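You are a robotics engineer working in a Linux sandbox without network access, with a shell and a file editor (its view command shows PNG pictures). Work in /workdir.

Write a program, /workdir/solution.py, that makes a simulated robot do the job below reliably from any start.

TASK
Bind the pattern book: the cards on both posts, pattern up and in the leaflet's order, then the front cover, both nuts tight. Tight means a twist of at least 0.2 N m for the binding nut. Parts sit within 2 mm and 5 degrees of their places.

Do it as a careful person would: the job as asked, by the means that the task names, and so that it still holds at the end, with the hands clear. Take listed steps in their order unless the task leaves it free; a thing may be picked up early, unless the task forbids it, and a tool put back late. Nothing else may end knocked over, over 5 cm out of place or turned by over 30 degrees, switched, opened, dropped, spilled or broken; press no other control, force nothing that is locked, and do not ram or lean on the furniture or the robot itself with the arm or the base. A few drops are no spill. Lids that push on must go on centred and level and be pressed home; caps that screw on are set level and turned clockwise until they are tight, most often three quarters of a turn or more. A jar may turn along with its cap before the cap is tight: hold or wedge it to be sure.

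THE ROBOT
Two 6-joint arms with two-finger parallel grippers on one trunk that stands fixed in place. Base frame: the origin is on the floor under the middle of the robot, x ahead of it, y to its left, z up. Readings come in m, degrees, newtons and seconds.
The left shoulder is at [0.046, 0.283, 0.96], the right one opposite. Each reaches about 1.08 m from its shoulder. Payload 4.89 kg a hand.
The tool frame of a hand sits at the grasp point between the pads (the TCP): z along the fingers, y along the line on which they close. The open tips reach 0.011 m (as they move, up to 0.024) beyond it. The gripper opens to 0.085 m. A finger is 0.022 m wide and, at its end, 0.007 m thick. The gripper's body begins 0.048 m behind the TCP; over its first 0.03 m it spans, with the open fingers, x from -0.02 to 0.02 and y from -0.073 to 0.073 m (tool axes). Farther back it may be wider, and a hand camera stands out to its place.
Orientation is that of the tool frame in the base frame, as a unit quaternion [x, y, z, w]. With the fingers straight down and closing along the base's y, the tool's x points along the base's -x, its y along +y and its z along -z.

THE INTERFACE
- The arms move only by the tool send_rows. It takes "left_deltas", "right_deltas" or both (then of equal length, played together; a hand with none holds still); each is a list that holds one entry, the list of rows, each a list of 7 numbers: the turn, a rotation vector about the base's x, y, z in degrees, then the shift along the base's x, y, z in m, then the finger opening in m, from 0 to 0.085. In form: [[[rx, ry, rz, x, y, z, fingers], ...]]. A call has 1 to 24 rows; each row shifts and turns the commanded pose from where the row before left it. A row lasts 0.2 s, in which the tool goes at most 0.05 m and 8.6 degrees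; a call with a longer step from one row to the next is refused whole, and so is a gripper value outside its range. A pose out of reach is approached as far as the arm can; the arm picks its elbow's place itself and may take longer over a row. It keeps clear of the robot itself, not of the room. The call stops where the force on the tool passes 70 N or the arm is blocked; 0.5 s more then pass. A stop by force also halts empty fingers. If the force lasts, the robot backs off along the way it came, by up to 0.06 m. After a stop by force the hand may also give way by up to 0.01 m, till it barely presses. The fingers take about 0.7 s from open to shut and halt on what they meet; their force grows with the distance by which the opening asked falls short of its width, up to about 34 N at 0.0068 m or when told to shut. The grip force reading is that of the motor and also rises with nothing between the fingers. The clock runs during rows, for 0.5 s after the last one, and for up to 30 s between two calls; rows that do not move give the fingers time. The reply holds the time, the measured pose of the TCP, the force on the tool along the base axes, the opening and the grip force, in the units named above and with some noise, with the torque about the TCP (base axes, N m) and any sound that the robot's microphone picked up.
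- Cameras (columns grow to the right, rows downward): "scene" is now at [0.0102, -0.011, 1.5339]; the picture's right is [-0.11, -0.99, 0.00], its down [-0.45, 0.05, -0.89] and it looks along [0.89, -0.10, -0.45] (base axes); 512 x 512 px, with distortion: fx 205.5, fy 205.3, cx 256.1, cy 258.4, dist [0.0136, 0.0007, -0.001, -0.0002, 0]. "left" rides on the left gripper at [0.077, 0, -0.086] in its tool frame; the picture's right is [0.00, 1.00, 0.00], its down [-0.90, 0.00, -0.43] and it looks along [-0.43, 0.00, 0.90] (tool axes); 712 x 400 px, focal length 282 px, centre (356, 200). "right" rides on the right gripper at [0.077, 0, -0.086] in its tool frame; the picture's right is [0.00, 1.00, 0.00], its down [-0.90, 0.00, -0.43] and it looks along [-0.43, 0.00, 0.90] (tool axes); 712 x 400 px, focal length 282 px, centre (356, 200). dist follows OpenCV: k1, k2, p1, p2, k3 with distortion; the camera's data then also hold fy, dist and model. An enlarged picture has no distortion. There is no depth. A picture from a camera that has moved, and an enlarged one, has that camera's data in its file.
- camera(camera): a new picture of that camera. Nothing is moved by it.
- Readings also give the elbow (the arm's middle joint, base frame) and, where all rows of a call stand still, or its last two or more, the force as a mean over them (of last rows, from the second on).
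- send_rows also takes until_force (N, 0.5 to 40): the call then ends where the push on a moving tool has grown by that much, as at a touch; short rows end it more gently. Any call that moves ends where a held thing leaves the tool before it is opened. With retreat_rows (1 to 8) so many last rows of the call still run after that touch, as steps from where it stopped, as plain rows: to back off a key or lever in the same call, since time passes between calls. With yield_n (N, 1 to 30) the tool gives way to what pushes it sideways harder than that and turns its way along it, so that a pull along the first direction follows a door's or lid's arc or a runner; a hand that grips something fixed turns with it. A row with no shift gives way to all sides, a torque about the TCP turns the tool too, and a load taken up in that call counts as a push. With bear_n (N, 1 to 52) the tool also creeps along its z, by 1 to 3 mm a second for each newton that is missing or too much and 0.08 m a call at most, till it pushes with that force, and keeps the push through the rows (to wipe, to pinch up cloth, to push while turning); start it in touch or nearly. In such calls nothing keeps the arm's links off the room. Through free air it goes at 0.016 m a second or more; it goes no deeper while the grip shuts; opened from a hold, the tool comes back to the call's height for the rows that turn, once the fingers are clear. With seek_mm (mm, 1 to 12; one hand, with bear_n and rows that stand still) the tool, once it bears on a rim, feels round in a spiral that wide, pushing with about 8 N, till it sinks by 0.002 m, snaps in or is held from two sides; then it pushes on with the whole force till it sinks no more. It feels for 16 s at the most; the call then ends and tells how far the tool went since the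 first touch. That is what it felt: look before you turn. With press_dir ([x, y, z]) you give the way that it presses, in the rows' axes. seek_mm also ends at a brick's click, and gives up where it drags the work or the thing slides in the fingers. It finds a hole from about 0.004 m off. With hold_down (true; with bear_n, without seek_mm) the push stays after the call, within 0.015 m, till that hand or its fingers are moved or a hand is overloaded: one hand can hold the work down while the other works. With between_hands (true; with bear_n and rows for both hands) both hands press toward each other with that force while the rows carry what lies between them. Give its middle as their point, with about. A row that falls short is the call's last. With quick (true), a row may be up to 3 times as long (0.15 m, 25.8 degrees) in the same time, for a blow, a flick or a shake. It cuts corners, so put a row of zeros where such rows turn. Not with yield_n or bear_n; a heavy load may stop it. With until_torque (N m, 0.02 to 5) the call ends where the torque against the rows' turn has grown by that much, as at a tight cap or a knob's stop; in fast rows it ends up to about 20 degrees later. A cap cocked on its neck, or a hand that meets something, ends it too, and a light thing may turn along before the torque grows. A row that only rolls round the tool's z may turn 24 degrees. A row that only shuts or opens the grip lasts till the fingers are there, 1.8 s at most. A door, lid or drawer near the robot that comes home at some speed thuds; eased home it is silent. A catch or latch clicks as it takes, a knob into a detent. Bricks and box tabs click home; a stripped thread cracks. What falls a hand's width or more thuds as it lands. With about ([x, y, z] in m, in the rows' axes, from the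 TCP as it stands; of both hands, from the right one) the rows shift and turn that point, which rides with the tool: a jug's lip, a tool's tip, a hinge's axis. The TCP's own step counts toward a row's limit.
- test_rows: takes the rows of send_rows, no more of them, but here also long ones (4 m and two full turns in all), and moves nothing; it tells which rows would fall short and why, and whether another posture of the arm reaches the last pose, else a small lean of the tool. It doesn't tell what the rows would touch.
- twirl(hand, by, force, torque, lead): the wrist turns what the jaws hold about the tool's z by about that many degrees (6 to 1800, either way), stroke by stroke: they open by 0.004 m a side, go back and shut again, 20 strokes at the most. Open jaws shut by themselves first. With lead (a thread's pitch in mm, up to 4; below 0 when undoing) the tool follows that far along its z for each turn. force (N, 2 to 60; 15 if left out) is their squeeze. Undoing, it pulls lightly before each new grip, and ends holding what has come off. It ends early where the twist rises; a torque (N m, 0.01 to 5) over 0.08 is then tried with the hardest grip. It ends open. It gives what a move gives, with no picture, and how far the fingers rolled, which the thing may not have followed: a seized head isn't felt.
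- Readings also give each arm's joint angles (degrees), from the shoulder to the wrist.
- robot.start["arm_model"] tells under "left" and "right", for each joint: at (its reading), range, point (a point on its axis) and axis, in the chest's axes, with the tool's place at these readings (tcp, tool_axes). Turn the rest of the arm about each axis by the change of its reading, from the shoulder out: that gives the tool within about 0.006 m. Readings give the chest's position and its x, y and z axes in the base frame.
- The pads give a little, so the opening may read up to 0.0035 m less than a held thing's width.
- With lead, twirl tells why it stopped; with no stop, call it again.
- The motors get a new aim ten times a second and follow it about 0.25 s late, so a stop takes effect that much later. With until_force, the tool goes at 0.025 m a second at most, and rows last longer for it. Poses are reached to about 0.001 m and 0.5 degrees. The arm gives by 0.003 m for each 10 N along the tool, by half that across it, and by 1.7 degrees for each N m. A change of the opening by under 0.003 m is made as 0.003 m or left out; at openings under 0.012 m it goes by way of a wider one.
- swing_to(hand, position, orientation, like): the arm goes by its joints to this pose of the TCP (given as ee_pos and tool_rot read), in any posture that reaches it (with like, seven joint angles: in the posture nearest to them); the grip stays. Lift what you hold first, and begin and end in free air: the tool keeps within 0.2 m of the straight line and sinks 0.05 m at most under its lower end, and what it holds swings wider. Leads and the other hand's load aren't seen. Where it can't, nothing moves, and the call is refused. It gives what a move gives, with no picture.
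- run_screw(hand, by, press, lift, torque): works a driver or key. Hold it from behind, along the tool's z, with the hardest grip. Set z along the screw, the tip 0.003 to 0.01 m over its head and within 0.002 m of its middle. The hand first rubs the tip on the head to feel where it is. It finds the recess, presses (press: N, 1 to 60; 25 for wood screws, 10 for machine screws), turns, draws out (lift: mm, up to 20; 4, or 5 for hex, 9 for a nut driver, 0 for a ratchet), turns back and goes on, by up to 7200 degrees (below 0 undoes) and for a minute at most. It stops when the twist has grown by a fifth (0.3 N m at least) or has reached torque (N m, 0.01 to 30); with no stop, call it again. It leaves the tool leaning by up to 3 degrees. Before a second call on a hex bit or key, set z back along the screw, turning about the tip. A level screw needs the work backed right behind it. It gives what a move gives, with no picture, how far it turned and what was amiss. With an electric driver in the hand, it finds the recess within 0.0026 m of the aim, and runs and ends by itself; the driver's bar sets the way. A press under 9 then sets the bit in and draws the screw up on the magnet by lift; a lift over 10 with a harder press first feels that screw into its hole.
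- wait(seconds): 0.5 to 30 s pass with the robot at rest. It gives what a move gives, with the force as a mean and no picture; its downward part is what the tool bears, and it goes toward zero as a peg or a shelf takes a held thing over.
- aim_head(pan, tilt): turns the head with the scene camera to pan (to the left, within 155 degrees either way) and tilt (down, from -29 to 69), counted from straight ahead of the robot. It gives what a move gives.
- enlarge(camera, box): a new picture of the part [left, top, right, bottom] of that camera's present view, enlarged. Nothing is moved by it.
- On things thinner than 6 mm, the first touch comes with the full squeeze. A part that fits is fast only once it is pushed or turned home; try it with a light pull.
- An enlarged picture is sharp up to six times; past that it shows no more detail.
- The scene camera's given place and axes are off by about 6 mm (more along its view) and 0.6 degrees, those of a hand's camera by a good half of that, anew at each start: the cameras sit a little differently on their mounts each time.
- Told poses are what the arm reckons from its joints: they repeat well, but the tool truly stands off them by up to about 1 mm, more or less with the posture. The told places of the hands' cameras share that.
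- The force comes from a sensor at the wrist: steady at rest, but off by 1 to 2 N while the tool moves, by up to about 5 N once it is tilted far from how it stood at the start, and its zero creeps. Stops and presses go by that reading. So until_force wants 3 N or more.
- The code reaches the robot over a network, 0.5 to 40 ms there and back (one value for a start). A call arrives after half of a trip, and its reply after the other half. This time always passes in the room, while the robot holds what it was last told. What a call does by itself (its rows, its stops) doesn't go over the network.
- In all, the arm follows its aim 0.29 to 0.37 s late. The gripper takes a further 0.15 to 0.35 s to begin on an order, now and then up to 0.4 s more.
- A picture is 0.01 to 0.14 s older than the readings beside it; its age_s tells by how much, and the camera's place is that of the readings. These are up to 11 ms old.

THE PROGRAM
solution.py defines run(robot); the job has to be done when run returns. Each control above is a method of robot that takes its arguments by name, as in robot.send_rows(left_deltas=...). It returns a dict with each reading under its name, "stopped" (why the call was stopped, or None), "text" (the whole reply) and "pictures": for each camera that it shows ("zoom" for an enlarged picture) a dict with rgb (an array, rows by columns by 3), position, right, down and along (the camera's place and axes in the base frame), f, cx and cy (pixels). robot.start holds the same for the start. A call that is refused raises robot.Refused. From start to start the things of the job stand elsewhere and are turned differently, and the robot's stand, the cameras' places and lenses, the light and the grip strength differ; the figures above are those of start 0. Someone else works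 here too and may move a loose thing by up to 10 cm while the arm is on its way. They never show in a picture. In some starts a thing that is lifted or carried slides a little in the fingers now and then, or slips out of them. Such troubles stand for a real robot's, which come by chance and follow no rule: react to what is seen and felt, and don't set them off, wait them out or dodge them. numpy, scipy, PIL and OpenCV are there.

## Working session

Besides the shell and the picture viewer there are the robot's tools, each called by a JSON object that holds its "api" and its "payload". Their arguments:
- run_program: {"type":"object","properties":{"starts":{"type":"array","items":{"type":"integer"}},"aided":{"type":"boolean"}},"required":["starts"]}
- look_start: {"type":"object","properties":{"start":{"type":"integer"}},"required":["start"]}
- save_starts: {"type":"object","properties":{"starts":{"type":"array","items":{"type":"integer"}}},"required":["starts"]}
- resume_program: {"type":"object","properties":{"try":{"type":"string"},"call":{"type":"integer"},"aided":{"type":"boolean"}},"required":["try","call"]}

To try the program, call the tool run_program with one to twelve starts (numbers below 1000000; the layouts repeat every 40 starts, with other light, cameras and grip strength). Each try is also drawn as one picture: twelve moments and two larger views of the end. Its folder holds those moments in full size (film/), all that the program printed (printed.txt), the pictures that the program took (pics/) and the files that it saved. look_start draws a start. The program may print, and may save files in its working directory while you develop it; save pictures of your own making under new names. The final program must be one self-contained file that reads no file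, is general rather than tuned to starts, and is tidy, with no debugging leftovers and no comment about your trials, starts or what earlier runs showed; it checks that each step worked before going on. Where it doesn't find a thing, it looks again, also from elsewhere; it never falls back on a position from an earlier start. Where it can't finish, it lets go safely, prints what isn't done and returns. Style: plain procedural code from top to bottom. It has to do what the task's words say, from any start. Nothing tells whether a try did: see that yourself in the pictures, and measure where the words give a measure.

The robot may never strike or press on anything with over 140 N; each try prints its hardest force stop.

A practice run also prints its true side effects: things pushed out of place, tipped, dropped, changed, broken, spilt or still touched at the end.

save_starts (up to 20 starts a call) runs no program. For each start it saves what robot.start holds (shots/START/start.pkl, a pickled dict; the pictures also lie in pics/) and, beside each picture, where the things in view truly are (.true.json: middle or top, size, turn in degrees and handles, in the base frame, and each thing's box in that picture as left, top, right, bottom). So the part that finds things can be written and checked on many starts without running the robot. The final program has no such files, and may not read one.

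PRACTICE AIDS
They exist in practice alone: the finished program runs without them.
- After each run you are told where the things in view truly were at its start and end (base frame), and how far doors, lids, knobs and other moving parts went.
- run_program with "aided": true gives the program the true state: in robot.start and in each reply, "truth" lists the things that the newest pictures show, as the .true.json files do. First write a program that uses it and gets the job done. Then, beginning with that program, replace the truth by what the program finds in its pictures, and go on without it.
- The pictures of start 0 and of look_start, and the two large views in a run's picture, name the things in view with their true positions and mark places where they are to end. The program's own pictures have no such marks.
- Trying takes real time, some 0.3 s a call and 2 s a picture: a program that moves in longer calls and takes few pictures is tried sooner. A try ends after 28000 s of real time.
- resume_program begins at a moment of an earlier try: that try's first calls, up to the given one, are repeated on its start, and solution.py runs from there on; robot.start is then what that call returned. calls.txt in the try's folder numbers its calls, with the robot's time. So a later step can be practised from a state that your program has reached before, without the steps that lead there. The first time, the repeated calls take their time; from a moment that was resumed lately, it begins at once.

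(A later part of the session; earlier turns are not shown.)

```bash
cd /workdir && cat src/c_fit.py src/d_find.py
```

```text
# ---------------------------------------------------------------- fitting shapes to edges
# A wire is an array of rows: a point on an edge of a part, the edge's direction, a weight.

def line_wire(start, end, weight=1.0, spacing=0.002):
    way = np.subtract(end, start)
    count = max(2, int(np.linalg.norm(way) / spacing))
    points = start + np.outer((np.arange(count) + 0.5) / count, way)
    return np.c_[points, np.tile([*way / np.linalg.norm(way), weight], (count, 1))]


def arc_wire(centre, radius, count, weight=1.0, middle=0.0, span=360):
    angles = np.radians(middle + span * ((np.arange(count) + 0.5) / count - 0.5))
    outward = np.c_[np.cos(angles), np.sin(angles), np.zeros(count)]
    return np.c_[centre + radius * outward, np.cross(UP, outward), np.full(count, weight)]


def eye_in(pose, view):
    return carried(np.linalg.inv(pose), view["pose"][:3, 3])


def outline_wire(eye, thickness):
    corners = np.array([[1, 1, 0], [-1, 1, 0], [-1, -1, 0], [1, -1, 0]]) * [
        CARD_LENGTH / 2, CARD_WIDTH / 2, 0]
    wires = []
    for start, end in zip(corners, np.roll(corners, -1, axis=0)):
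        wires.append(line_wire(start, end))
        middle = (start + end) / 2
        if (eye - middle) @ middle > 0:
            wires.append(line_wire(start - thickness * UP, end - thickness * UP, 0.4))
    return np.vstack(wires)


def holes_wire():
    return np.vstack([arc_wire(hole, HOLE_RADIUS, 24, 2.0) for hole in HOLES])


def posts_wire(eye, feet, covered):
    """The posts in the back cover's frame, above the height up to which they are covered."""
    wires = []
    for foot in feet:
        toward = (eye - foot) * [1, 1, 0]
        across = np.cross(UP, toward) / np.linalg.norm(toward)
        tip, shoulder = foot + POST_HEIGHT * UP, foot + (POST_HEIGHT - POST_TIP_HEIGHT) * UP
        for side in (across, -across):
            wires.append(line_wire(foot + covered * UP + side * POST_RADIUS,
                                   shoulder + side * POST_RADIUS, spacing=0.001))
            wires.append(line_wire(shoulder + side * POST_RADIUS, tip + side * POST_TIP_RADIUS,
                                   spacing=0.0005))
        wires.append(arc_wire(tip, POST_TIP_RADIUS, 16))
    return np.vstack(wires)


def nut_wire(eye):
    toward = np.degrees(np.arctan2(eye[1], eye[0]))
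    return np.vstack([arc_wire(0, NUT_FACE_RADIUS, 64), arc_wire(0, BORE_RADIUS, 32),
                      arc_wire(-KNURL_HEIGHT * UP, NUT_WIDTH / 2, 20, 0.3, toward, 140)])


def edge_field(view, blur):
    """The products xx, xy and yy of the colours' gradients, evened out for shade."""
    if blur not in view["edges"]:
        rgb = view["rgb"].astype(np.float32)
        light = cv2.blur(rgb.max(axis=2), (25, 25))[..., None] + 30
        smooth = cv2.GaussianBlur(rgb, (0, 0), blur)
        gx = cv2.Sobel(smooth, -1, 1, 0, scale=blur / 3) / light
        gy = cv2.Sobel(smooth, -1, 0, 1, scale=blur / 3) / light
        view["edges"][blur] = np.dstack([(gx * gx).sum(2), (gx * gy).sum(2), (gy * gy).sum(2)])
    return view["edges"][blur]


def edge_strengths(view, poses, wire, blur):
    """The contrast across each point of a wire at each pose, and the weights of those in view."""
    points = wire[:, :3] @ poses[:, :3, :3].transpose(0, 2, 1) + poses[:, None, :3, 3]
    pixels = project(view, points)
    along = project(view, carried(poses[0], wire[:, :3] + 1e-4 * wire[:, 3:6])) - pixels[0]
    x, y = (along / np.linalg.norm(along, axis=1, keepdims=True)).T
    xx, xy, yy = sample(edge_field(view, blur), pixels).transpose(2, 0, 1)
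    across = np.sqrt(np.abs(xx * y * y - 2 * xy * x * y + yy * x * x))
    lengthwise = np.sqrt(np.abs(xx * x * x + 2 * xy * x * y + yy * y * y))
    return np.maximum(across - lengthwise, 0), wire[:, 6] * sample(view["free"], pixels[:1])[0]


def edge_support(view, pose, wire):
    """The share of a wire that lies on edges, of what is in view (a quarter at least)."""
    strengths, weights = edge_strengths(view, pose[None], wire, 1)
    return np.minimum(strengths[0] / 0.12, 1) @ weights / max(weights.sum(), wire[:, 6].sum() / 4)


def fit_wire(view, pose, wire, shift, turn=(0, 0, 0), rounds=14):
    """Moves a pose till its wire lies on the picture's edges, by a narrowing random search.

    Shift and turn tell, along the pose's own axes, about how far off it may be."""
    random = np.random.default_rng(0)
    doubt = np.r_[shift, turn] + 1e-9
    mean, spread = np.zeros(6), np.eye(6)

    def poses_at(changes):
        moves = np.tile(np.eye(4), (len(changes), 1, 1))
        moves[:, :3, :3] = Rotation.from_rotvec(changes[:, 3:] * doubt[3:], True).as_matrix()
        moves[:, :3, 3] = changes[:, :3] * doubt[:3]
        return pose @ moves

    for done in range(rounds):
        changes = random.multivariate_normal(mean, spread, 300 if done else 1200)
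        changes[0] = mean
        poses = poses_at(changes)
        scatter = project(view, poses[:, :3, 3]).std(axis=0).max()
        blur = 1 if scatter < 3 else 2 if scatter < 8 else 4
        strengths, weights = edge_strengths(view, poses, wire, blur)
        scores = np.sqrt(strengths + 0.01) @ weights / max(weights.sum(), 1)
        best = changes[np.argsort(0.001 * (changes ** 2).sum(axis=1) - scores)[:25]]
        spread = 0.2 * spread + 0.8 * np.cov(best.T)
        mean = best.mean(axis=0)
    return poses_at(mean[None])[0]


def tones_of(rgb):
    """Lightness and two colour differences, which count for more than light and shade."""
    opposed = np.array([[0.4, 0.4, 0.4], [1.6, -1.6, 0], [0.8, 0.8, -1.6]])
    return cv2.blur(cv2.transform(np.log(rgb + np.float32(30)), opposed), (3, 3))


def clearest(found, apart, count):
    kept = []
    for contrast, place, yaw in sorted(found, key=lambda entry: -entry[0]):
        if len(kept) < count and all(np.linalg.norm(place - pose[:3, 3]) > apart for pose in kept):
            kept.append(level_pose(place, yaw))
    return kept


def card_outlines(view, spot, radius, step):
    """Poses of level card-sized rectangles round a spot, the clearest first."""
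    length, width = round(CARD_LENGTH / step / 2), round(CARD_WIDTH / step / 2)
    found = []
    for yaw in range(-178, 0, 4):
        rgb, free, grid = plan_view(view, level_pose(spot, yaw), radius, radius, step)
        tones, faintness = tones_of(rgb), 0
        for axis, half, span in ((0, width, (2 * length - 1, 1)), (1, length, (1, 2 * width - 1))):
            steps = cv2.blur(np.roll(tones, 1, axis) - np.roll(tones, -1, axis), span)
            faint = 1 / np.sqrt(cv2.transform(steps * steps, np.ones((1, 3))) + 1e-6)
            faintness = faintness + np.roll(faint, half, axis) + np.roll(faint, -half, axis)
        whole = np.ones((2 * width + 3, 2 * length + 3), np.uint8)
        contrast = cv2.erode(free, whole, borderValue=0) * 4 / faintness
        peaks = (contrast == cv2.dilate(contrast, np.ones((width, width)))) & (contrast > 0.15)
        found += [(contrast[row, column], carried(grid, (column, row, 0)), yaw)
                  for row, column in np.argwhere(peaks)]
    return clearest(found, 0.035, 20)


def nut_outlines(view, spot, radius, step):
    """Poses of nut-sized patches round a spot that are yellower than their surroundings."""
    rgb, free, grid = plan_view(view, make_pose(spot), radius, radius, step)
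    half = round(0.022 / step)
    apart = np.hypot(*np.mgrid[-half:half + 1, -half:half + 1]) * step
    face, around = (apart > 0.005) & (apart < 0.012), (apart > 0.016) & (apart < 0.022)
    contrast = cv2.filter2D(tones_of(rgb)[..., 2], -1, face / face.sum() - around / around.sum())
    contrast *= cv2.erode(free, face.astype(np.uint8))
    peaks = (contrast == cv2.dilate(contrast, np.ones((half, half)))) & (contrast > 0.15)
    return clearest([(contrast[row, column], carried(grid, (column, row, 0)), 0)
                     for row, column in np.argwhere(peaks)], 0.02, 12)


# ---------------------------------------------------------------- finding the things

def bright_quads(view):
    """Corners of bright four-sided patches, clockwise from the top left one."""
    smooth = cv2.GaussianBlur(view["rgb"], (0, 0), 0.7)
    for channel, level in itertools.product((1, 2), range(50, 250, 8)):
        bright = (smooth[..., channel] > level).astype(np.uint8)
        for outline in cv2.findContours(bright, cv2.RETR_LIST, cv2.CHAIN_APPROX_SIMPLE)[0]:
            area = cv2.contourArea(outline)
            if area > 0.003 * bright.size:
                hull = cv2.convexHull(outline)
                corners = cv2.approxPolyDP(hull, 0.02 * cv2.arcLength(hull, True), True)[:, 0]
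                if len(corners) == 4 and 0.85 < area / cv2.contourArea(corners) < 1.1:
                    first = np.argmin(corners.sum(axis=1))
                    yield np.roll(corners, -first, axis=0).astype(np.float32)


def find_board(view):
    """The pose of the kit's board, x along it, or None."""
    eye, found = view["pose"][:3, 3], []
    for corners in bright_quads(view):
        rays = rays_of(view, corners)
        if rays[:, 2].max() < -0.2:
            below = rays / -rays[:, 2:]
            sides = np.linalg.norm(np.roll(below, -1, axis=0) - below, axis=1)
            drop = BOARD_LENGTH / sides[::2].mean()
            misfit = np.abs(sides * drop - np.tile([BOARD_LENGTH, BOARD_WIDTH], 2)).max()
            along = below[1] + below[2] - below[0] - below[3]
            if misfit < 0.03 and 0.4 < eye[2] - drop < 1.1:
                found.append([*(eye + drop * below.mean(axis=0)), np.arctan2(along[1], along[0])])
    if not found:
        return None
    *middle, yaw = np.median(found, axis=0)
    return level_pose(middle, np.degrees(yaw))


def colour_misfits(rgb, names, paleness=1.0):
    hue, saturation, value = cv2.cvtColor(np.float32([[rgb]]), cv2.COLOR_RGB2HSV)[0, 0]
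    hues, saturations, values = np.array([COLOURS[name] for name in names]).T
    tint = paleness * saturation * np.exp(1j * np.radians(hue - hues)) - saturations
    return np.hypot(np.abs(tint) / 0.12, np.log((value + 1e-3) / values) / 0.55)


def read_leaflet(view):
    """The cards' order, from the card that each of the steps 2 to 8 shows on top, or None."""
    readings = []
    for corners in bright_quads(view):
        flat = np.float32([[0, 0], [400, 0], [400, 300], [0, 300]])
        sheet = cv2.warpPerspective(view["rgb"], cv2.getPerspectiveTransform(corners, flat),
                                    (400, 300))
        white = np.percentile(sheet, 70, axis=(0, 1)) + 1
        misfits = []
        for step in range(1, 1 + len(CARDS)):
            x, y = 55 + 97 * (step % 4), 68 + 87 * (step // 4)
            card = np.median(sheet[y - 6:y + 6, x - 25:x + 25], axis=(0, 1))
            misfits.append(colour_misfits(card / white, CARDS, paleness=1.3))
        steps, cards = linear_sum_assignment(misfits)
        readings.append((np.array(misfits)[steps, cards].max(), [CARDS[i] for i in cards]))
    misfit, order = min(readings, default=(np.inf, None))
    note("leaflet", round(misfit, 2), sorted(round(float(m), 1) for m, o in readings if o != order)[:2])
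    return order if misfit < 3 else None


def name_of(view, pose):
    """Which card lies at a pose, by its colour beside that of the board, or None."""
    rgb, free, _ = plan_view(view, pose, 0.085, 0.048, 0.002)
    face, around = np.zeros_like(free), free.copy()
    face[12:-12, 12:-12], around[6:-6, 6:-6] = free[12:-12, 12:-12], 0
    if face.sum() < 400 or around.sum() < 200:
        return None
    light = (np.percentile(rgb[around > 0], 60, axis=0) + 1) / BOARD_RGB
    misfits = colour_misfits(np.median(rgb[face > 0], axis=0) / light, COLOURS)
    name = list(COLOURS)[np.argmin(misfits)]
    note('   name', name, list(COLOURS)[np.argsort(misfits)[1]], np.sort(misfits)[:2].round(1))
    if name == COVER:
        cloth, label = np.median(rgb[12:-12, 12:-12, 1]), np.percentile(rgb[22:-22, 30:-30, 1], 65)
        note('   label', round(label / cloth, 2))
        name = COVER if label > 1.6 * cloth else BACK
    return name if misfits.min() < 2 and name != "board" else None


def pattern_of(view, pose):
    """The fine drawing on a card's face, free of light and shade."""
    rgb, free, _ = plan_view(view, pose, 0.062, 0.025, 0.001)
    gray = np.log(rgb.sum(axis=2, dtype=np.float32) + 20)
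    detail = cv2.GaussianBlur(gray, (0, 0), 1.3) - cv2.GaussianBlur(gray, (0, 0), 4)
    return np.tanh(detail / 0.1) * cv2.erode(free, np.ones((9, 9), np.uint8))


def likeness(view, pose, pattern):
    """How well the face at a pose agrees with a pattern seen before, from -1 to 1."""
    match = cv2.matchTemplate(pattern_of(view, pose), pattern[2:-2, 2:-2], cv2.TM_CCORR_NORMED)
    note("   like", round(match.max(), 2))
    return match.max()


def fit_card(view, pose, shift, turn):
    """A card's pose near a guess, or None if its outline and its holes don't show there."""
    outline = outline_wire(eye_in(pose, view), CARD_THICKNESS)
    pose = fit_wire(view, pose, outline, shift, turn, rounds=10)
    pose = fit_wire(view, pose, np.vstack([outline, holes_wire()]), np.minimum(shift, 0.001),
                    np.minimum(turn, 1), rounds=10)
    sides, holes = edge_support(view, pose, outline), edge_support(view, pose, holes_wire())
    note("   card", pose[:3, 3].round(4), round(yaw_of(pose), 1), round(tilt_of(pose), 1), sides.round(2), holes.round(2))
    return pose if sides > 0.7 and holes > 0.3 and sides + holes > 1.25 else None


def find_cards(view, spot, radius):
    """The poses of the cards that lie round a spot, by name."""
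    cards = {}
    for pose in card_outlines(view, spot, radius, 0.002):
        name = name_of(view, pose)
        if name and name not in cards:
            fits = [fit_card(view, pose @ level_pose(0, yaw), (0.002, 0.002, 0.004), (3, 3, 2))
                    for yaw in (0, 180)]
            fits = [fit for fit in fits if fit is not None]
            if fits:
                cards[name] = max(fits, key=lambda fit: edge_support(view, fit, holes_wire()))
    return cards


def fit_nut(view, pose, shift, turn=(0, 0, 0)):
    """A nut's pose near a guess, or None if its rim and its bore don't show there."""
    pose = fit_wire(view, pose, nut_wire(eye_in(pose, view)), shift, turn, rounds=18)
    rim = edge_support(view, pose, arc_wire(0, NUT_FACE_RADIUS, 40))
    bore = edge_support(view, pose, arc_wire(0, BORE_RADIUS, 40))
    note("   nut", pose[:3, 3].round(4), round(tilt_of(pose), 1), rim.round(2), bore.round(2))
    return pose if rim > 0.35 and rim + bore > 1.15 else None


def find_nuts(view, spot, radius):
    """The poses of the nuts round a spot, whose tops are about as high as it."""
    fits = [fit_nut(view, pose, (0.003, 0.003, 0.001))
            for pose in nut_outlines(view, spot, radius, 0.0015)]
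    return [pose for pose in fits if pose is not None]


def fit_book(view, book, level, feet):
    """The back cover's pose near a guess, by its bare posts and the stack on it, or None."""
    eye = eye_in(book, view)
    posts, top = posts_wire(eye, feet, level), outline_wire(eye - level * UP, 0)
    top[:, 2], top[:, 6] = level, 0.2
    book = fit_wire(view, book, np.vstack([posts, top]), (0.0015, 0.0015, 0.001), (0, 0, 0.7))
    note("   book", book[:3, 3].round(4), round(yaw_of(book), 2), edge_support(view, book, posts).round(2))
    return book if edge_support(view, book, posts) > 0.45 else None
```

```bash
cd /workdir && cat src/e_move.py src/f_look.py
```

```text
# ---------------------------------------------------------------- moving the arms
# The rig is a dict of all that is known: the robot, its last reading, the things' poses.

def tool_pose(position, heading, lean=0, roll=0):
    """Fingers down; at heading 0 the camera faces ahead. A lean brings the wrist its way."""
    return level_pose(position, heading) @ np.diag([-1, 1, -1, 1]) @ make_pose(0, (roll, -lean, 0))


def heading_of(tool):
    return np.degrees(np.arctan2(-tool[0, 1], tool[1, 1]))


def grip_pose(gap, depth, heading, lean, along=0):
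    """The tool in a thing's frame, when the finger tips' lowest corner is so deep in it."""
    tips = (along, 0, FINGER_WIDTH / 2 * np.sin(np.radians(abs(lean))) - depth)
    return tool_pose(tips, heading, lean) @ make_pose((0, 0, -tip_reach(gap)))


def lowest_tip(tool, gap):
    corners = itertools.product((-FINGER_WIDTH / 2, FINGER_WIDTH / 2), (-gap / 2, gap / 2),
                                [tip_reach(gap)])
    return carried(tool, list(corners))[:, 2].min()


def shoulder_of(hand):
    return np.array([0.06, 0.42 * SIDE[hand], 0.96])


def reach_margin(hand, tool):
    """How much farther the arm could stretch at a pose; below 0 it doesn't get there."""
    wrist = tool[:3, 3] - 0.242 * tool[:3, 2] - shoulder_of(hand)
    swing = np.arctan2(wrist[1], wrist[0]) + SIDE[hand] * np.arcsin(0.134 / np.hypot(*wrist[:2]))
    if not abs(heading_of(tool) - np.degrees(swing)) < 165:
        return -1
    ahead = np.array([np.cos(swing), np.sin(swing), 0])
    link = np.cross(tool[:3, 2], np.cross(UP, ahead))
    joint = wrist - 0.1 * link * np.sign(link @ ahead) / np.linalg.norm(link)
    return 0.817 - np.hypot(joint @ ahead, joint[2])


def tool_of(rig):
    hand, reading = rig["hand"], rig["reading"]
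    turn = Rotation.from_quat(reading[hand + "_tool_rot"]).as_rotvec(degrees=True)
    return make_pose(reading[hand + "_ee_pos"], turn)


def sensed(rig, what):
    return rig["reading"][f"{rig['hand']}_{what}"]


def rows_along(poses, gap):
    return [[*turn_between(a, b), *(b - a)[:3, 3], gap] for a, b in zip(poses, poses[1:])]


def still_row(gap):
    return [0, 0, 0, 0, 0, 0, gap]


def send(rig, rows, **options):
    """Plays rows on the working hand; tells whether they were stopped."""
    for first in range(0, len(rows), 24):
        part = np.array(rows[first:first + 24], float).tolist()
        rig["gap"] = part[-1][6]
        rig["reading"] = rig["robot"].send_rows(**{rig["hand"] + "_deltas": [part]}, **options)
        if rig["reading"]["stopped"]:
            return True
    return False


def path_between(start, end, pace):
    """Poses along a straight line; the heading never goes round behind, where the wrist ends."""
    headings = heading_of(start), heading_of(end)
    leans = [level_pose(0, -heading) @ pose for heading, pose in zip(headings, (start, end))]
    lean = turn_between(*leans)
    turn = abs(headings[1] - headings[0]) + np.linalg.norm(lean)
    path = []
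    for share in np.linspace(0, 1, 2 + int(max(distance(start, end) / pace, turn / 8))):
        pose = level_pose(0, np.interp(share, (0, 1), headings)) @ make_pose(0, share * lean)
        pose = pose @ leans[0]
        pose[:3, 3] = (1 - share) * start[:3, 3] + share * end[:3, 3]
        path.append(pose)
    return path


def move(rig, goal, gap=None, pace=0.045):
    gap = rig["gap"] if gap is None else gap
    rows = rows_along(path_between(tool_of(rig), goal, pace), gap)
    if send(rig, rows + [still_row(gap)]):
        raise Unfinished(f"the {rig['hand']} arm was stopped: {rig['reading']['stopped']}")


def settle(rig, goal, within=0.0005):
    """Takes out what is left of the way to a pose."""
    for _ in range(4):
        miss = (goal - tool_of(rig))[:3, 3]
        if np.abs(miss * [1, 1, 0.5]).max() < within:
            return
        move(rig, shifted(tool_of(rig), 0.6 * miss))
    if distance(goal, tool_of(rig)) > 0.002:
        raise Unfinished(f"the {rig['hand']} arm doesn't get to its place")


def lower(rig, depth, force, pace=0.003):
    """Goes straight down; tells whether a touch ended it."""
    count = 1 + int(abs(depth) / pace)
    return send(rig, [[0, 0, 0, 0, 0, -depth / count, rig["gap"]]] * count, until_force=force)


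def rise(rig, height):
    """Goes straight up till the finger tips are at a height."""
    way = height - lowest_tip(tool_of(rig), sensed(rig, "finger_gap"))
    if way > 0.001:
        move(rig, raised(tool_of(rig), way), pace=0.02)


def set_gap(rig, gap):
    send(rig, [still_row(gap)])


def park(rig):
    move(rig, tool_pose((0.5, 0.45 * SIDE[rig["hand"]], 1.0), 0), WIDE_OPEN)


def use_hand(rig, hand):
    if hand != rig["hand"]:
        park(rig)
        rig["hand"], rig["gap"] = hand, WIDE_OPEN


def clear_height(rig):
    """Above the posts, with room for a thing that hangs low in the fingers."""
    return rig["height"] + POST_HEIGHT + 0.012


def holds(rig):
    return sensed(rig, "finger_gap") > rig["gap"] + 0.0015


def pick_up(rig, tool, opening, grip, width):
    """Takes the thing that the tool grips at this pose, and lifts it clear of the posts."""
    above = raised(tool, 0.022)
    move(rig, raised(tool, max(0.022, clear_height(rig) - lowest_tip(tool, opening))), opening)
    move(rig, above, pace=0.02)
    settle(rig, above, 0.0008)
    if lower(rig, (tool_of(rig) - tool)[2, 3], 4):
        tool = raised(tool_of(rig), tip_reach(width) - tip_reach(opening) + 0.0005)
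        move(rig, tool)
        settle(rig, tool)
    set_gap(rig, grip)
    rig["taken"] = tool_of(rig)
    note("gripped", sensed(rig, "finger_gap"), sensed(rig, "grip_force"), sensed(rig, "wrist_force"))
    if abs(sensed(rig, "finger_gap") - width) > 0.002:
        rig["taken"] = None
        raise Unfinished("the fingers didn't close on the thing")
    rise(rig, clear_height(rig))


def check_hold(rig):
    if not holds(rig):
        raise Unfinished("the thing slipped out of the fingers")


def release(rig):
    rig["taken"] = None
    set_gap(rig, min(WIDE_OPEN, sensed(rig, "finger_gap") + 0.011))
    rise(rig, clear_height(rig))


def lay_down(rig, tool):
    """Puts the held thing down where the tool has about this pose, feeling for the support."""
    rise(rig, clear_height(rig))
    move(rig, raised(tool, clear_height(rig) - lowest_tip(tool, rig["gap"])))
    move(rig, raised(tool, 0.015), pace=0.02)
    lower(rig, 0.018, 3, pace=0.002)
    release(rig)


def let_go(rig):
    """After a mishap: lays back what is held, and takes the hand clear."""
    for _ in range(3):
        try:
            if rig["taken"] is not None and holds(rig):
                tool, rig["taken"] = rig["taken"], None
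                lay_down(rig, tool)
            else:
                release(rig)
            return
        except Unfinished as mishap:
            print(mishap)


# ---------------------------------------------------------------- looking

def camera_on_tool(rig):
    """The working hand's camera as the robot tells it: its view, and its pose on the tool."""
    view = make_view(rig["robot"].start["pictures"][rig["hand"]])
    return view, np.linalg.inv(tool_of({**rig, "reading": rig["robot"].start})) @ view["told"]


def look(rig, points=None):
    """A picture by the working hand's camera, enlarged round some points if they are given."""
    hand, tool, mount = rig["hand"], tool_of(rig), rig["mounts"].get(rig["hand"])
    if points is None:
        view = make_view(rig["robot"].camera(camera=hand)["pictures"][hand])
    else:
        whole, camera = camera_on_tool(rig)
        pixels = project({**whole, "pose": tool @ camera @ mount}, points)
        size = np.array(whole["rgb"].shape[1::-1])
        half = size / 2 * np.clip((np.ptp(pixels, axis=0) / size).max(), 0.25, 1)
        middle = np.clip((pixels.min(axis=0) + pixels.max(axis=0)) / 2, half, size - half)
        box = np.round(np.r_[middle - half, middle + half]).astype(int).tolist()
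        view = make_view(rig["robot"].enlarge(camera=hand, box=box)["pictures"]["zoom"])
    if mount is not None:
        view["pose"] = view["told"] @ mount
    hide_gripper(view, tool, sensed(rig, "finger_gap"), 0.005 if mount is None else 0.001)
    return view


def space_round(pose, half_x, half_y, height=0):
    return carried(pose, list(itertools.product((-half_x, half_x), (-half_y, half_y), (0, height))))


def aim_at(rig, spot, tool, span):
    """Brings the camera within a span of a spot, with the tool turned as given."""
    camera = camera_on_tool(rig)[1][:3, 3]
    tool = shifted(tool, spot - carried(tool, camera + span * np.array([-0.26, 0, 0.966])))
    tool = raised(tool, max(0, clear_height(rig) + 0.01 - lowest_tip(tool, WIDE_OPEN)))
    for _ in range(60):
        if reach_margin(rig["hand"], tool) < 0.008:
            tool = shifted(tool, 0.006 * (shoulder_of(rig["hand"]) - tool[:3, 3]) * [1, 1, 0])
    move(rig, tool, WIDE_OPEN)


def views_around(rig, near):
    """Pictures from above, each with its spot: first near a place, then of the whole bench."""
    places = [(x, y, 0) for y in (0, -0.2, 0.15) for x in (0, -0.27, 0.27)]
    spots = carried(rig["board"], places)
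    spots = sorted(spots, key=lambda spot: np.linalg.norm(spot - near))
    for spot, turn in [(near, 0), (near, 90)] + [(spot, t) for t in (0, 90) for spot in spots]:
        spot = np.array([*spot[:2], rig["height"]])
        use_hand(rig, max(SIDE, key=lambda hand: SIDE[hand] * spot[1] + 0.2 * (hand == rig["hand"])))
        aim_at(rig, spot, tool_pose(0, -SIDE[rig["hand"]] * turn), 0.27)
        yield look(rig), spot


def look_at_bench(rig):
    """Finds the kit's board with the head's camera, and reads the leaflet."""
    robot, board, order = rig["robot"], None, None
    lens = robot.start["pictures"]["scene"]
    for pan, width in ((0, 0.85), (0, 0.6), (15, 0.7), (-15, 0.7), (35, 0.85), (-35, 0.85)):
        robot.aim_head(pan=pan, tilt=40)
        half = width * lens["f"]
        box = [lens["cx"] - half, lens["cy"] - half, lens["cx"] + half, lens["cy"] + half]
        view = make_view(robot.enlarge(camera="scene", box=box)["pictures"]["zoom"])
        board = find_board(view) if board is None else board
        order = order or read_leaflet(view)
        if order and board is not None:
            rig["board"], rig["height"] = board, board[2, 3] + RAIL_HEIGHT + CARD_THICKNESS
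            return order
    raise Unfinished("the leaflet can't be read" if order is None else "the kit isn't found")


def survey(rig):
    """Looks at the working hand's half of the kit from five sides: for its camera's true
    seat, the height of the cards and their places."""
    side = SIDE[rig["hand"]]
    sights = [(0.22, 90, 25, 0, 0.24), (0.20, 0, 15, 0, 0.20), (0.12, 0, 0, 25, 0.22),
              (0.27, 0, 0, 0, 0.28), (0.17, -90, 0, 0, 0.17)]
    views = []
    for farther in (0.01, 0.04, -0.01):
        for out, turn, lean, roll, span in sights:
            spot = carried(rig["board"], (-side * out, 0, 0))
            spot[2] = rig["height"]
            aim_at(rig, spot, tool_pose(0, -side * turn, lean, side * roll), span + farther)
            views.append(look(rig))
        spot = np.array([*carried(rig["board"], (-side * 0.2, 0, 0))[:2], rig["height"]])
        fit = fit_camera_mount(views, spot)
        if fit is not None:
            rig["mounts"][rig["hand"]], rig["height"] = fit
            note("height", round(fit[1], 4))
            views[-2]["pose"], spot[2] = views[-2]["told"] @ fit[0], fit[1]
            rig["cards"].update(find_cards(views[-2], spot, 0.3))
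            return
    raise Unfinished(f"the {rig['hand']} camera's pictures don't fit together")


def search_card(rig, name, near):
    for view, spot in views_around(rig, near):
        cards = find_cards(view, spot, 0.25)
        if name in cards:
            rig["cards"][name] = cards[name]
            return
    raise Unfinished(f"the {name} isn't found")


def look_at_book(rig, tool):
    aim_at(rig, rig["book"][:3, 3] + 0.02 * UP, tool, 0.17)
    return look(rig, space_round(rig["book"], 0.085, 0.048, POST_HEIGHT))


def locate_book(rig, view, level, feet):
    book = fit_book(view, rig["book"], level, feet)
    if book is not None:
        rig["book"] = book
```

```bash
cd /workdir && cat src/g_job.py; cat devtail.txt build.py lg.sh dev.py t7.py ed.py
```

```text
# ---------------------------------------------------------------- the cards

def plan_carry(rig, start, goal):
    """The hand and the grip, as upright as can be, that take a card to a goal, or None."""
    plans = []
    for hand, heading, lean, along in itertools.product(
            SIDE, (0, 180), range(-10, 26, 5), (0, -0.01, 0.01, -0.02, 0.02)):
        grip = grip_pose(CARD_WIDTH, 0.009, heading, lean, along)
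        tools = [pose @ grip for pose in (levelled(start), goal)]
        tools += [raised(tool, clear_height(rig) - lowest_tip(tool, CARD_WIDTH)) for tool in tools]
        margin = min(reach_margin(hand, tool) for tool in tools)
        inward = SIDE[hand] * heading_of(tools[1]) > 0
        if margin > 0.006:
            cost = abs(lean) + 400 * abs(along) + 40 * inward + 20 * (lean < 0) - margin
            plans.append((cost, hand, grip))
    return min(plans, key=lambda plan: plan[0])[1:] if plans else None


def plan_route(rig, card, seat):
    """Hand, grip and goal of a card's next move: its seat, or free rails for the other hand."""
    plan = plan_carry(rig, card, seat)
    if plan:
        return *plan, seat
    for rails in rig["free rails"]:
        plan = plan_carry(rig, card, rails)
        if plan and plan_carry(rig, rails, seat):
            return *plan, rails
    raise Unfinished("a card lies out of reach")


def take_card(rig, name, grip):
    """Looks at a card from close by and picks it up; tells whether the plan still suited it."""
    expected = rig["cards"][name]
    aim_at(rig, expected[:3, 3], levelled(expected) @ grip, 0.17)
    view = look(rig)
    card = fit_card(view, expected, (0.002, 0.002, 0.0015), (2, 2, 1))
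    if card is None or name_of(view, card) not in (name, None):
        search_card(rig, name, expected[:3, 3])
        return False
    note("TRUE", name, card, "height", round(rig["height"], 4))
    if abs(card[2, 3] - rig["height"]) < 0.003:
        card[2, 3] = rig["height"]
    rig["cards"][name] = card
    if reach_margin(rig["hand"], raised(levelled(card) @ grip, 0.06)) < 0.002:
        return False
    pick_up(rig, levelled(card) @ grip, CARD_OPENING, CARD_GRIP, CARD_WIDTH)
    return True


def upright_over(rig, place, held, planned):
    """The tool's pose that brings a held thing to a place, as level as the reach allows."""
    slip = turn_between(held, planned) * [1, 1, 0]
    for share in np.linspace(0, 1, 5):
        tool = place @ make_pose(0, share * slip) @ held
        if reach_margin(rig["hand"], tool) > 0.003:
            break
    return tool


def thread_card(rig, seat, thickness, grip):
    """Brings the held card over the posts, lines its holes up with them and lowers it."""
    tips = rig["book"][2, 3] + POST_HEIGHT
    tool = seat @ grip
    move(rig, raised(tool, clear_height(rig) - lowest_tip(tool, CARD_WIDTH)))
    for _ in range(3):
        check_hold(rig)
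        guess = tool_of(rig) @ np.linalg.inv(grip)
        view = look(rig, space_round(guess, 0.075, 0.035))
        card = fit_card(view, guess, (0.002, 0.0007, 0.003), (2, 3, 1))
        if card is None:
            card = fit_card(view, guess, (0.006, 0.001, 0.006), (5, 8, 2))
        if card is None:
            raise Unfinished("the card doesn't show in the fingers")
        held = np.linalg.inv(card) @ tool_of(rig)
        note("TRUE held", card, "slid", ((held - grip)[:3, 3] * 1000).round(1), turn_between(held, grip).round(1))
        tool = upright_over(rig, raised(seat, tips + thickness + 0.004 - seat[2, 3]), held, grip)
        card = tool @ np.linalg.inv(held)
        tool = raised(tool, card[2, 3] - carried(card, HOLES)[:, 2].min())
        move(rig, raised(tool, max(0, (tool_of(rig) - tool)[2, 3])))
        move(rig, tool, pace=0.01)
        settle(rig, tool)
        check_hold(rig)
        note("TRUE aligned", seat)
        lowest = min(lowest_tip(tool_of(rig), CARD_WIDTH),
                     carried(tool_of(rig) @ np.linalg.inv(held), HOLES)[:, 2].min() - thickness)
        start = tool_of(rig)
        touched = lower(rig, lowest - (seat[2, 3] - thickness + 0.002), 6)
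        note("lowered", touched, round((start - tool_of(rig))[2, 3], 4), sensed(rig, "wrist_force"))
        if not touched or (start - tool_of(rig))[2, 3] > 0.009:
            release(rig)
            return
        rise(rig, clear_height(rig))
    raise Unfinished("the card doesn't go onto the posts")


def press_home(rig, seat, grip):
    """Pushes a card that hangs on the posts down, with shut fingers between its holes."""
    tool = seat @ grip
    tool = shifted(tool, carried(seat, HOLES.mean(axis=0)) - carried(tool, (0, 0, tip_reach(0))))
    move(rig, raised(tool, clear_height(rig) - lowest_tip(tool, 0)), 0)
    lower(rig, clear_height(rig) - seat[2, 3] + 0.001, 5)
    rise(rig, clear_height(rig))


def bind_card(rig, name, level):
    """Puts a card on the stack, which is so high by now, and sees that it lies on it."""
    thickness = thickness_of(name)
    if name not in rig["cards"]:
        search_card(rig, name, rig["book"][:3, 3])
    rails = levelled(rig["cards"][name])
    for _ in range(12):
        try:
            seat = raised(rig["book"], level + thickness)
            hand, grip, goal = plan_route(rig, rig["cards"][name], seat)
            note("plan", name, hand, "seat" if goal is seat else "rails", grip[:3, 3].round(3), round(180 - tilt_of(grip)))
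            use_hand(rig, hand)
            if goal is not seat:
                if take_card(rig, name, grip):
                    lay_down(rig, goal @ grip)
                    rig["cards"][name] = goal
                continue
            view = look_at_book(rig, seat @ grip)
            if name_of(view, seat) == name:
                card = fit_card(view, seat, (0.001, 0.001, 0.003), (2, 2, 1))
                if card is not None and distance(card, seat) < 0.004 and tilt_of(card) < 4:
                    note("TRUE", name, card, "seated", ((card - seat)[:3, 3] * 1000).round(1))
                    rig["free rails"].append(rails)
                    return
                if card is not None:
                    press_home(rig, seat, grip)
                    continue
            locate_book(rig, view, level, HOLES)
            if take_card(rig, name, grip):
                thread_card(rig, raised(rig["book"], level + thickness), thickness, grip)
        except Unfinished as mishap:
            print(f"{name}: {mishap}")
            let_go(rig)
    raise Unfinished(f"the {name} doesn't get onto the posts")


# ---------------------------------------------------------------- the nuts

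def nut_grip(heading, lean):
    return grip_pose(NUT_WIDTH, NUT_HEIGHT - 0.003, heading, lean)


def loose_nut_height(rig):
    return rig["height"] - CARD_THICKNESS - RAIL_HEIGHT + NUT_HEIGHT


def room_beside_jig(rig, points):
    local = np.abs(carried(np.linalg.inv(rig["book"]), points))[..., :2]
    return (local - [JIG_LENGTH / 2, JIG_WIDTH / 2]).max(axis=-1).min()


def plan_strokes(rig, seat):
    """Hand, lean, middle heading and half stroke that turn a nut in the fewest strokes."""
    plans = []
    for hand, lean, half in itertools.product(SIDE, range(0, 26, 5), range(40, 97, 8)):
        outward = seat[:3, 3] - shoulder_of(hand)
        heading = np.degrees(np.arctan2(outward[1], outward[0]))
        tools = [raised(seat, 0.006) @ nut_grip(heading + turn, lean) for turn in (-half, 0, half)]
        tools.append(raised(seat, 0.025) @ nut_grip(heading, lean))
        margin = min(reach_margin(hand, tool) for tool in tools)
        if margin > 0.005:
            plans.append((4 * lean - half - margin, hand, lean, heading, half))
    if not plans:
        raise Unfinished("a post is out of reach")
    return min(plans)[1:]


def search_nuts(rig, near):
    """The loose nuts in the first picture that shows any, on the board or on the book."""
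    book = rig["book"]
    for view, spot in views_around(rig, near):
        for foot in rig["bound posts"]:
            hide_box(view, book @ make_pose(foot), (-0.014, 0.014), (-0.014, 0.014),
                     (STACK_HEIGHT, POST_HEIGHT))
        on_book = find_nuts(view, book[:3, 3] + (STACK_HEIGHT + NUT_HEIGHT) * UP, 0.09)
        nuts = [nut for nut in on_book if room_beside_jig(rig, nut[:3, 3]) < -0.01]
        hide_box(view, book, (-JIG_LENGTH / 2, JIG_LENGTH / 2), (-JIG_WIDTH / 2, JIG_WIDTH / 2),
                 (-0.01, STACK_HEIGHT))
        nuts = find_nuts(view, np.array([*spot[:2], loose_nut_height(rig)]), 0.2) or nuts
        if nuts:
            return sorted(nuts, key=lambda nut: np.linalg.norm(nut[:3, 3] - near))
    raise Unfinished("no loose nut is found")


def room_for_fingers(rig, tool, others):
    """How far the opened fingers stay from the jig and from other nuts."""
    corners = space_round(tool, 0.013, NUT_OPENING / 2 + 0.01)
    apart = [np.linalg.norm((corners - other[:3, 3])[:, :2], axis=1).min() for other in others]
    return min(room_beside_jig(rig, corners), min(apart, default=1) - 0.018)


def take_nut(rig, near, heading, lean):
    """Picks up a loose nut, with the fingers turned to where there is room for them."""
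    hand = rig["hand"]
    nut, *others = search_nuts(rig, near)
    use_hand(rig, hand)
    grips = [nut_grip(heading + turn, lean) for turn in sorted(range(-90, 91, 15), key=abs)]
    grips = [grip for grip in grips if reach_margin(hand, raised(nut @ grip, 0.06)) > 0.004]
    if not grips:
        raise Unfinished("the nut lies out of reach")
    grip = max(grips, key=lambda grip: min(0.005, room_for_fingers(rig, nut @ grip, others)))
    aim_at(rig, nut[:3, 3], nut @ grip, 0.15)
    nut = fit_nut(look(rig, space_round(nut, 0.025, 0.025)), nut, (0.002, 0.002, 0.003))
    if nut is None:
        raise Unfinished("the nut isn't where it was seen")
    note("TRUE", "binding", nut)
    if abs(nut[2, 3] - loose_nut_height(rig)) < 0.003:
        nut[2, 3] = loose_nut_height(rig)
    pick_up(rig, nut @ grip, NUT_OPENING, NUT_GRIP, NUT_WIDTH)


def start_nut(rig, seat, heading, lean, half):
    """Sets the held nut on its post and gives it its first turn."""
    grip = nut_grip(heading, lean)
    tips = rig["book"][2, 3] + POST_HEIGHT
    over = raised(seat, tips + NUT_HEIGHT + 0.003 - seat[2, 3])
    move(rig, raised(over @ grip, 0.007))
    for _ in range(3):
        check_hold(rig)
        guess = tool_of(rig) @ np.linalg.inv(grip)
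        view = look(rig, space_round(guess, 0.02, 0.02, -NUT_HEIGHT))
        askew = level_pose(0, heading)
        nut = fit_nut(view, guess @ askew, (0.0015, 0.0005, 0.002), (0.5, 3, 0))
        if nut is None:
            raise Unfinished("the nut doesn't show in the fingers")
        held = askew @ np.linalg.inv(nut) @ tool_of(rig)
        note("TRUE held", nut, "slid", ((held - grip)[:3, 3] * 1000).round(1), turn_between(held, grip).round(1))
        tool = upright_over(rig, over, held, grip)
        move(rig, tool, pace=0.005)
        settle(rig, tool)
        note("TRUE aligned", seat)
        lower(rig, 0.017, 3, pace=0.001)
        nut = tool_of(rig) @ np.linalg.inv(held)
        note("lowered", round(over[2, 3] - nut[2, 3], 4), sensed(rig, "wrist_force"))
        if over[2, 3] - nut[2, 3] > 0.008:
            turns = [nut @ level_pose(0, -turn) @ held for turn in np.arange(0, half + 1, 8)]
            send(rig, rows_along(turns, NUT_GRIP), until_torque=0.15)
            release(rig)
            return
        rise(rig, clear_height(rig))
    raise Unfinished("the nut doesn't go onto its post")


def turn_nut(rig, nut, heading, lean, by, pace, twist):
    """Turns the gripped nut clockwise, bearing on it lightly.

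    Returns whether the twist rose by that much, and how far the fingers went."""
    start = heading_of(tool_of(rig))
    path = [raised(nut, -PITCH * turn / 360 - 0.0006 * (turn > 0)) @ nut_grip(heading - turn, lean)
            for turn in np.arange(0, by + 1, pace)]
    stopped = send(rig, rows_along(path, rig["gap"]), until_torque=twist)
    return stopped, start - heading_of(tool_of(rig))


def grip_again(rig, nut, heading, lean):
    """Opens, and takes the fingers back round the nut to a heading."""
    start = heading_of(tool_of(rig))
    turns = np.linspace(start, heading, 2 + int(abs(heading - start) / 20))
    path = [tool_of(rig)] + [nut @ nut_grip(turn, lean) for turn in turns[1:]]
    set_gap(rig, NUT_OPENING)
    if send(rig, rows_along(path, NUT_OPENING) + [still_row(NUT_OPENING)], quick=True):
        raise Unfinished("the fingers were stopped on their way round the nut")
    settle(rig, path[-1], 0.0008)


def run_down(rig, nut, seat, heading, lean, half):
    """Turns a nut stroke by stroke till it meets the cover; the hand stays at it."""
    tool = nut @ nut_grip(heading, lean)
    move(rig, raised(tool, 0.02), NUT_OPENING)
    settle(rig, raised(tool, 0.02), 0.0008)
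    if lower(rig, 0.02, 4):
        raise Unfinished("the fingers don't get round the nut")
    for _ in range(int(10 * 360 / (2 * half))):
        grip_again(rig, nut, heading + half, lean)
        set_gap(rig, NUT_GRIP)
        check_hold(rig)
        stopped, turned = turn_nut(rig, nut, heading + half, lean, 2 * half, 8, 0.12)
        nut = raised(nut, max(-PITCH * turned / 360, (seat - nut)[2, 3]))
        note("stroke", stopped, round(turned), round(nut[2, 3], 4), sensed(rig, "finger_gap"), sensed(rig, "wrist_force"), sensed(rig, "moment"))
        if stopped and (nut - seat)[2, 3] < 0.0025:
            return nut
    raise Unfinished("the nut doesn't come down on the cover")


def tighten(rig, nut, heading, lean, half):
    """Twists a seated nut with the hardest grip, till it has twice withstood a full twist."""
    withstood = 0
    for twist in np.repeat(TIGHT_TWISTS, 2):
        grip_again(rig, nut, heading + 36, lean)
        zero = sensed(rig, "moment")[2]
        send(rig, [still_row(0)] * 3)
        check_hold(rig)
        missing = max(0.02, twist - (sensed(rig, "moment")[2] - zero))
        stopped, turned = turn_nut(rig, nut, heading + 36, lean, 72, 4, float(missing))
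        note("tight", twist, round(missing, 3), stopped, round(turned), sensed(rig, "grip_force"), sensed(rig, "wrist_force"), sensed(rig, "moment"))
        withstood += stopped
        if withstood == 2:
            set_gap(rig, NUT_OPENING)
            rise(rig, clear_height(rig))
            return
    raise Unfinished("the nut doesn't get tight")


def bind_nut(rig, foot):
    """Screws a nut onto the post with this foot, and sees that it sits on the cover."""
    tight = False
    for _ in range(9):
        try:
            seat = make_pose(carried(rig["book"], foot) + (STACK_HEIGHT + NUT_HEIGHT) * UP)
            hand, lean, heading, half = plan_strokes(rig, seat)
            note("plan nut", hand, lean, round(heading), half)
            use_hand(rig, hand)
            view = look_at_book(rig, seat @ nut_grip(heading, lean))
            close = look(rig, space_round(seat, 0.022, 0.022, 0.008))
            nut = fit_nut(close, raised(seat, 0.003), (0.0012, 0.0012, 0.003))
            if nut is None:
                locate_book(rig, view, STACK_HEIGHT, [foot])
                seat = make_pose(carried(rig["book"], foot) + (STACK_HEIGHT + NUT_HEIGHT) * UP)
                take_nut(rig, seat[:3, 3] - [0.1, 0, 0], heading, lean)
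                start_nut(rig, seat, heading, lean, half)
                continue
            note("TRUE", "binding", nut, "over seat", ((nut - seat)[:3, 3] * 1000).round(1))
            if tight and (nut - seat)[2, 3] < 0.0025:
                rig["bound posts"].append(foot)
                return
            nut = run_down(rig, nut, seat, heading, lean, half)
            tighten(rig, nut, heading, lean, half)
            tight = True
        except Unfinished as mishap:
            print(f"nut: {mishap}")
            let_go(rig)
    raise Unfinished("a nut doesn't get tight on its post")


# ---------------------------------------------------------------- the job

def run(robot):
    rig = {"robot": robot, "reading": robot.start, "hand": "left", "gap": WIDE_OPEN, "taken": None,
           "height": 0, "mounts": {}, "cards": {}, "free rails": [], "bound posts": []}
    to_do = [*CARDS, COVER, "first nut", "second nut"]
    try:
        use_hand(rig, "right")
        park(rig)
        order = look_at_bench(rig)
        for hand in SIDE:
            use_hand(rig, hand)
            survey(rig)
        if BACK not in rig["cards"]:
            search_card(rig, BACK, rig["board"][:3, 3])
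        rig["book"] = levelled(rig["cards"][BACK])
        rig["book"][2, 3] = rig["height"] + COVER_THICKNESS - CARD_THICKNESS
        for count, name in enumerate(order + [COVER]):
            bind_card(rig, name, count * CARD_THICKNESS)
            to_do.remove(name)
        for foot in HOLES:
            bind_nut(rig, foot)
            to_do.pop(0)
    except (Unfinished, robot.Refused) as mishap:
        print(f"Giving up: {mishap}. Not done: {', '.join(to_do)}.")
        let_go(rig)
    try:
        park(rig)
    except Unfinished as mishap:
        print(mishap)
    if not to_do:
        print("The book is bound: " + ", ".join(order) + ", front cover, both nuts tight.")


_LOG=open('log.txt','w'); _S={'n':0,'t':0,'truth':None}
np.set_printoptions(precision=4,suppress=True,linewidth=200)
def note(*a):
    a=list(a)
    if a and isinstance(a[0],str) and a[0].startswith('TRUE'):
        i=[k for k,x in enumerate(a) if isinstance(x,np.ndarray) and x.shape==(4,4)][0]; p=a[i]; a[i]=''
        if _S['truth']:
            T=[t for t in _S['truth'] if any(w in t['name'] for w in ('card','cover','nut'))]
            top=lambda t: np.array(t['centre'])+[0,0,t['size'][2]/2]
            if 'aligned' in a[0]:
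                t=max(T,key=lambda t:t['centre'][2]); b=[x for x in T if 'back' in x['name']]
                a[i]=f"{t['name'][:6]} {t['centre']} {t['yaw']} {t['tilt']} back {[(x['centre'],x['yaw']) for x in b]}"
            else:
                t=min(T,key=lambda t:np.linalg.norm(top(t)-p[:3,3]))
                a[i]=f"{t['name'][:6]} err {((p[:3,3]-top(t))*1000).round(1)} yaw {wrapped(yaw_of(p)-t['yaw']):.1f} tilt {tilt_of(p):.1f}/{t['tilt']}"
    print(f"{_S['n']:4d} {_S['t']:6.1f}",*a,file=_LOG,flush=True)
class _Spy:
    def __init__(s,r): s.r=r; s.start=r.start; s.Refused=r.Refused; _S['truth']=r.start.get('truth')
    def __getattr__(s,k):
        def f(**kw):
            r=getattr(s.r,k)(**kw); _S['n']+=1; _S['t']=r.get('time',_S['t'])
            if r.get('truth'): _S['truth']=r['truth']
            if r.get('stopped') and 'until' not in ''.join(kw): note('STOP',r['stopped'])
            x=r['text'].split('head pan')[-1]
            if 'sound' in x or 'heard' in x or 'microphone' in x: note('SOUND',x[-150:].replace('\n',' '))
            return r
        return f
_run=run; _print=print
def print(*a,**k):
    if 'file' not in k: note('PRINT',*a)
    _print(*a,**k)
def run(robot):
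    _run(_Spy(robot))
    print('time',_S['t'])
import glob,sys,re
s=''.join(open(f).read() for f in sorted(glob.glob('/workdir/src/[a-z]_*.py')))
if 'final' in sys.argv: s=''.join(l for l in s.splitlines(True) if not l.lstrip().startswith('note('))
else: s+=open('/workdir/devtail.txt').read()
open('/workdir/solution.py','w').write(s); compile(s,'s','exec'); print(len(s.splitlines()),'lines')
#!/bin/bash
# compact log view: lg.sh run [from_time]
awk -v t=${2:-0} '$2>=t' $1/log.txt | grep -v '   card\|   name\|   nut\|gripped' | cut -c1-170 | awk '!/stroke False/ || (n++%5==0)'
import glob,json,numpy as np,cv2,re,time
np.set_printoptions(precision=4,suppress=True,linewidth=170)
import os
def note(*a): print("     ",*a)
for f in sorted(glob.glob('/workdir/src/[a-z]_*.py')): exec(compile(open(f).read(),f,'exec'))
NOM=np.eye(4); NOM[:3,:3]=np.array([[0,1,0],[-0.9028,0,-0.43],[-0.43,0,0.9028]]).T; NOM[:3,3]=[0.077,0,-0.086]
def load(f,gap=None,mount=None):
    f=f[:-4] if f.endswith('.png') else f
    c=json.load(open(f+'.json')); c['rgb']=cv2.imread(f+'.png')[:,:,::-1].copy()
    v=make_view(c); v['name']=f
    if mount is not None: v['pose']=v['told']@mount
    if gap is not None: hide_gripper(v,v['told']@np.linalg.inv(NOM),gap,0.001 if mount is not None else 0.005)
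    return v
def truth_of(s):
    T={}
    for c in ['scene','left','right']:
        for t in json.load(open(f'/workdir/shots/{s%40}/pics/000_{c}.true.json'))['things']: T[t['name'].split()[0]+(str(t['centre'][1]) if 'nut' in t['name'] else '')]=t
    return T
def save(ims,cols=2,f='/workdir/pics/m.png',scale=1):
    H=max(i.shape[0] for i in ims); W=max(i.shape[1] for i in ims); T=[]
    for i in ims:
        t=np.zeros((H,W,3),np.uint8); t[:i.shape[0],:i.shape[1]]=i; T.append(t)
    while len(T)%cols: T.append(np.zeros_like(T[0]))
    m=np.vstack([np.hstack(T[i:i+cols]) for i in range(0,len(T),cols)])
    if scale!=1: m=cv2.resize(m,None,fx=scale,fy=scale,interpolation=cv2.INTER_AREA)
    cv2.imwrite(f,m[:,:,::-1])
def draw(im,view,pose,wire,col=(0,255,0)):
    for u in project(view,carried(pose,wire[:,:3])):
        if 0<=u[0]<im.shape[1]-1 and 0<=u[1]<im.shape[0]-1: im[int(round(u[1])),int(round(u[0]))]=col
    return im
def nearest(T,p):
    k=min(T,key=lambda k:np.linalg.norm(np.array(T[k]['centre'][:2])-p[:2])); return k,((p[:2]-T[k]['centre'][:2])*1000).round(1)
def mounts_of(run):
    M=[[float(x) for x in re.search(r'mount \[(.*?)\]',l)[1].split()] for l in open(run+'/log.txt') if ' mount ' in l]
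    return {h:make_pose(np.array(m[:3])/1000,m[3:6]) for h,m in zip(SIDE,M)}
from dev import *
import dev
N=[]
dev.note=lambda *a:N.append(a)
for R in ('runs/013_start41','runs/014_start61','runs/014_start59'):
    s=int(R[-2:]); T=truth_of(s); M=mounts_of(R); c=np.array(T['black']['centre'])+[0.05,0.165,0]; P={}
    for h in SIDE:
        f=sorted(glob.glob(R+f'/pics/*_{h}.png'))[4]; v=load(f,0.085,M[h]); N.clear()
        C=find_cards(v,[c[0],c[1]+SIDE[h]*0.2,0.764],0.3)
        print(s,h,[float(a[1]) for a in N if 'label' in a[0]],{n[:3]:p[:3,3].round(3).tolist() for n,p in C.items() if 'cover' in n})
        for n,p in C.items(): P[n]=pattern_of(v,p)
    L=[l for l in open(R+'/log.txt')]
    Z=[f for f in sorted(glob.glob(R+'/pics/*zoom.png'))[1:] if json.load(open(f[:-3]+'json'))['f']<700]
    k=0; O=['black','purple','blue','green','yellow','orange','red',COVER]; out=[]
    for i,n in enumerate(O):
        for f in Z[3*i+2:3*i+3]:
            v=load(f); h='left' if v['told'][1,3]>c[1] else 'right'; v=load(f,0.085,M[h])
            p=fit_card(v,level_pose([c[0]+.02,c[1],0.768+0.003*i],-90),(0.001,0.001,0.003),(2,2,1))
            if p is None: out.append(n+' nofit'); continue
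            sc={m:likeness(v,p,P[m]) for m in P}
            out.append(f"{n[:3]} {sc[n]:.2f}/{max(x for m,x in sc.items() if m!=n):.2f}")
    print('   ',*out)
def sub(f,*pairs):
    f='/workdir/src/'+f; s=open(f).read()
    for a,b in zip(pairs[::2],pairs[1::2]):
        assert s.count(a)==1,(f,a,s.count(a)); s=s.replace(a,b)
    open(f,'w').write(s)
```

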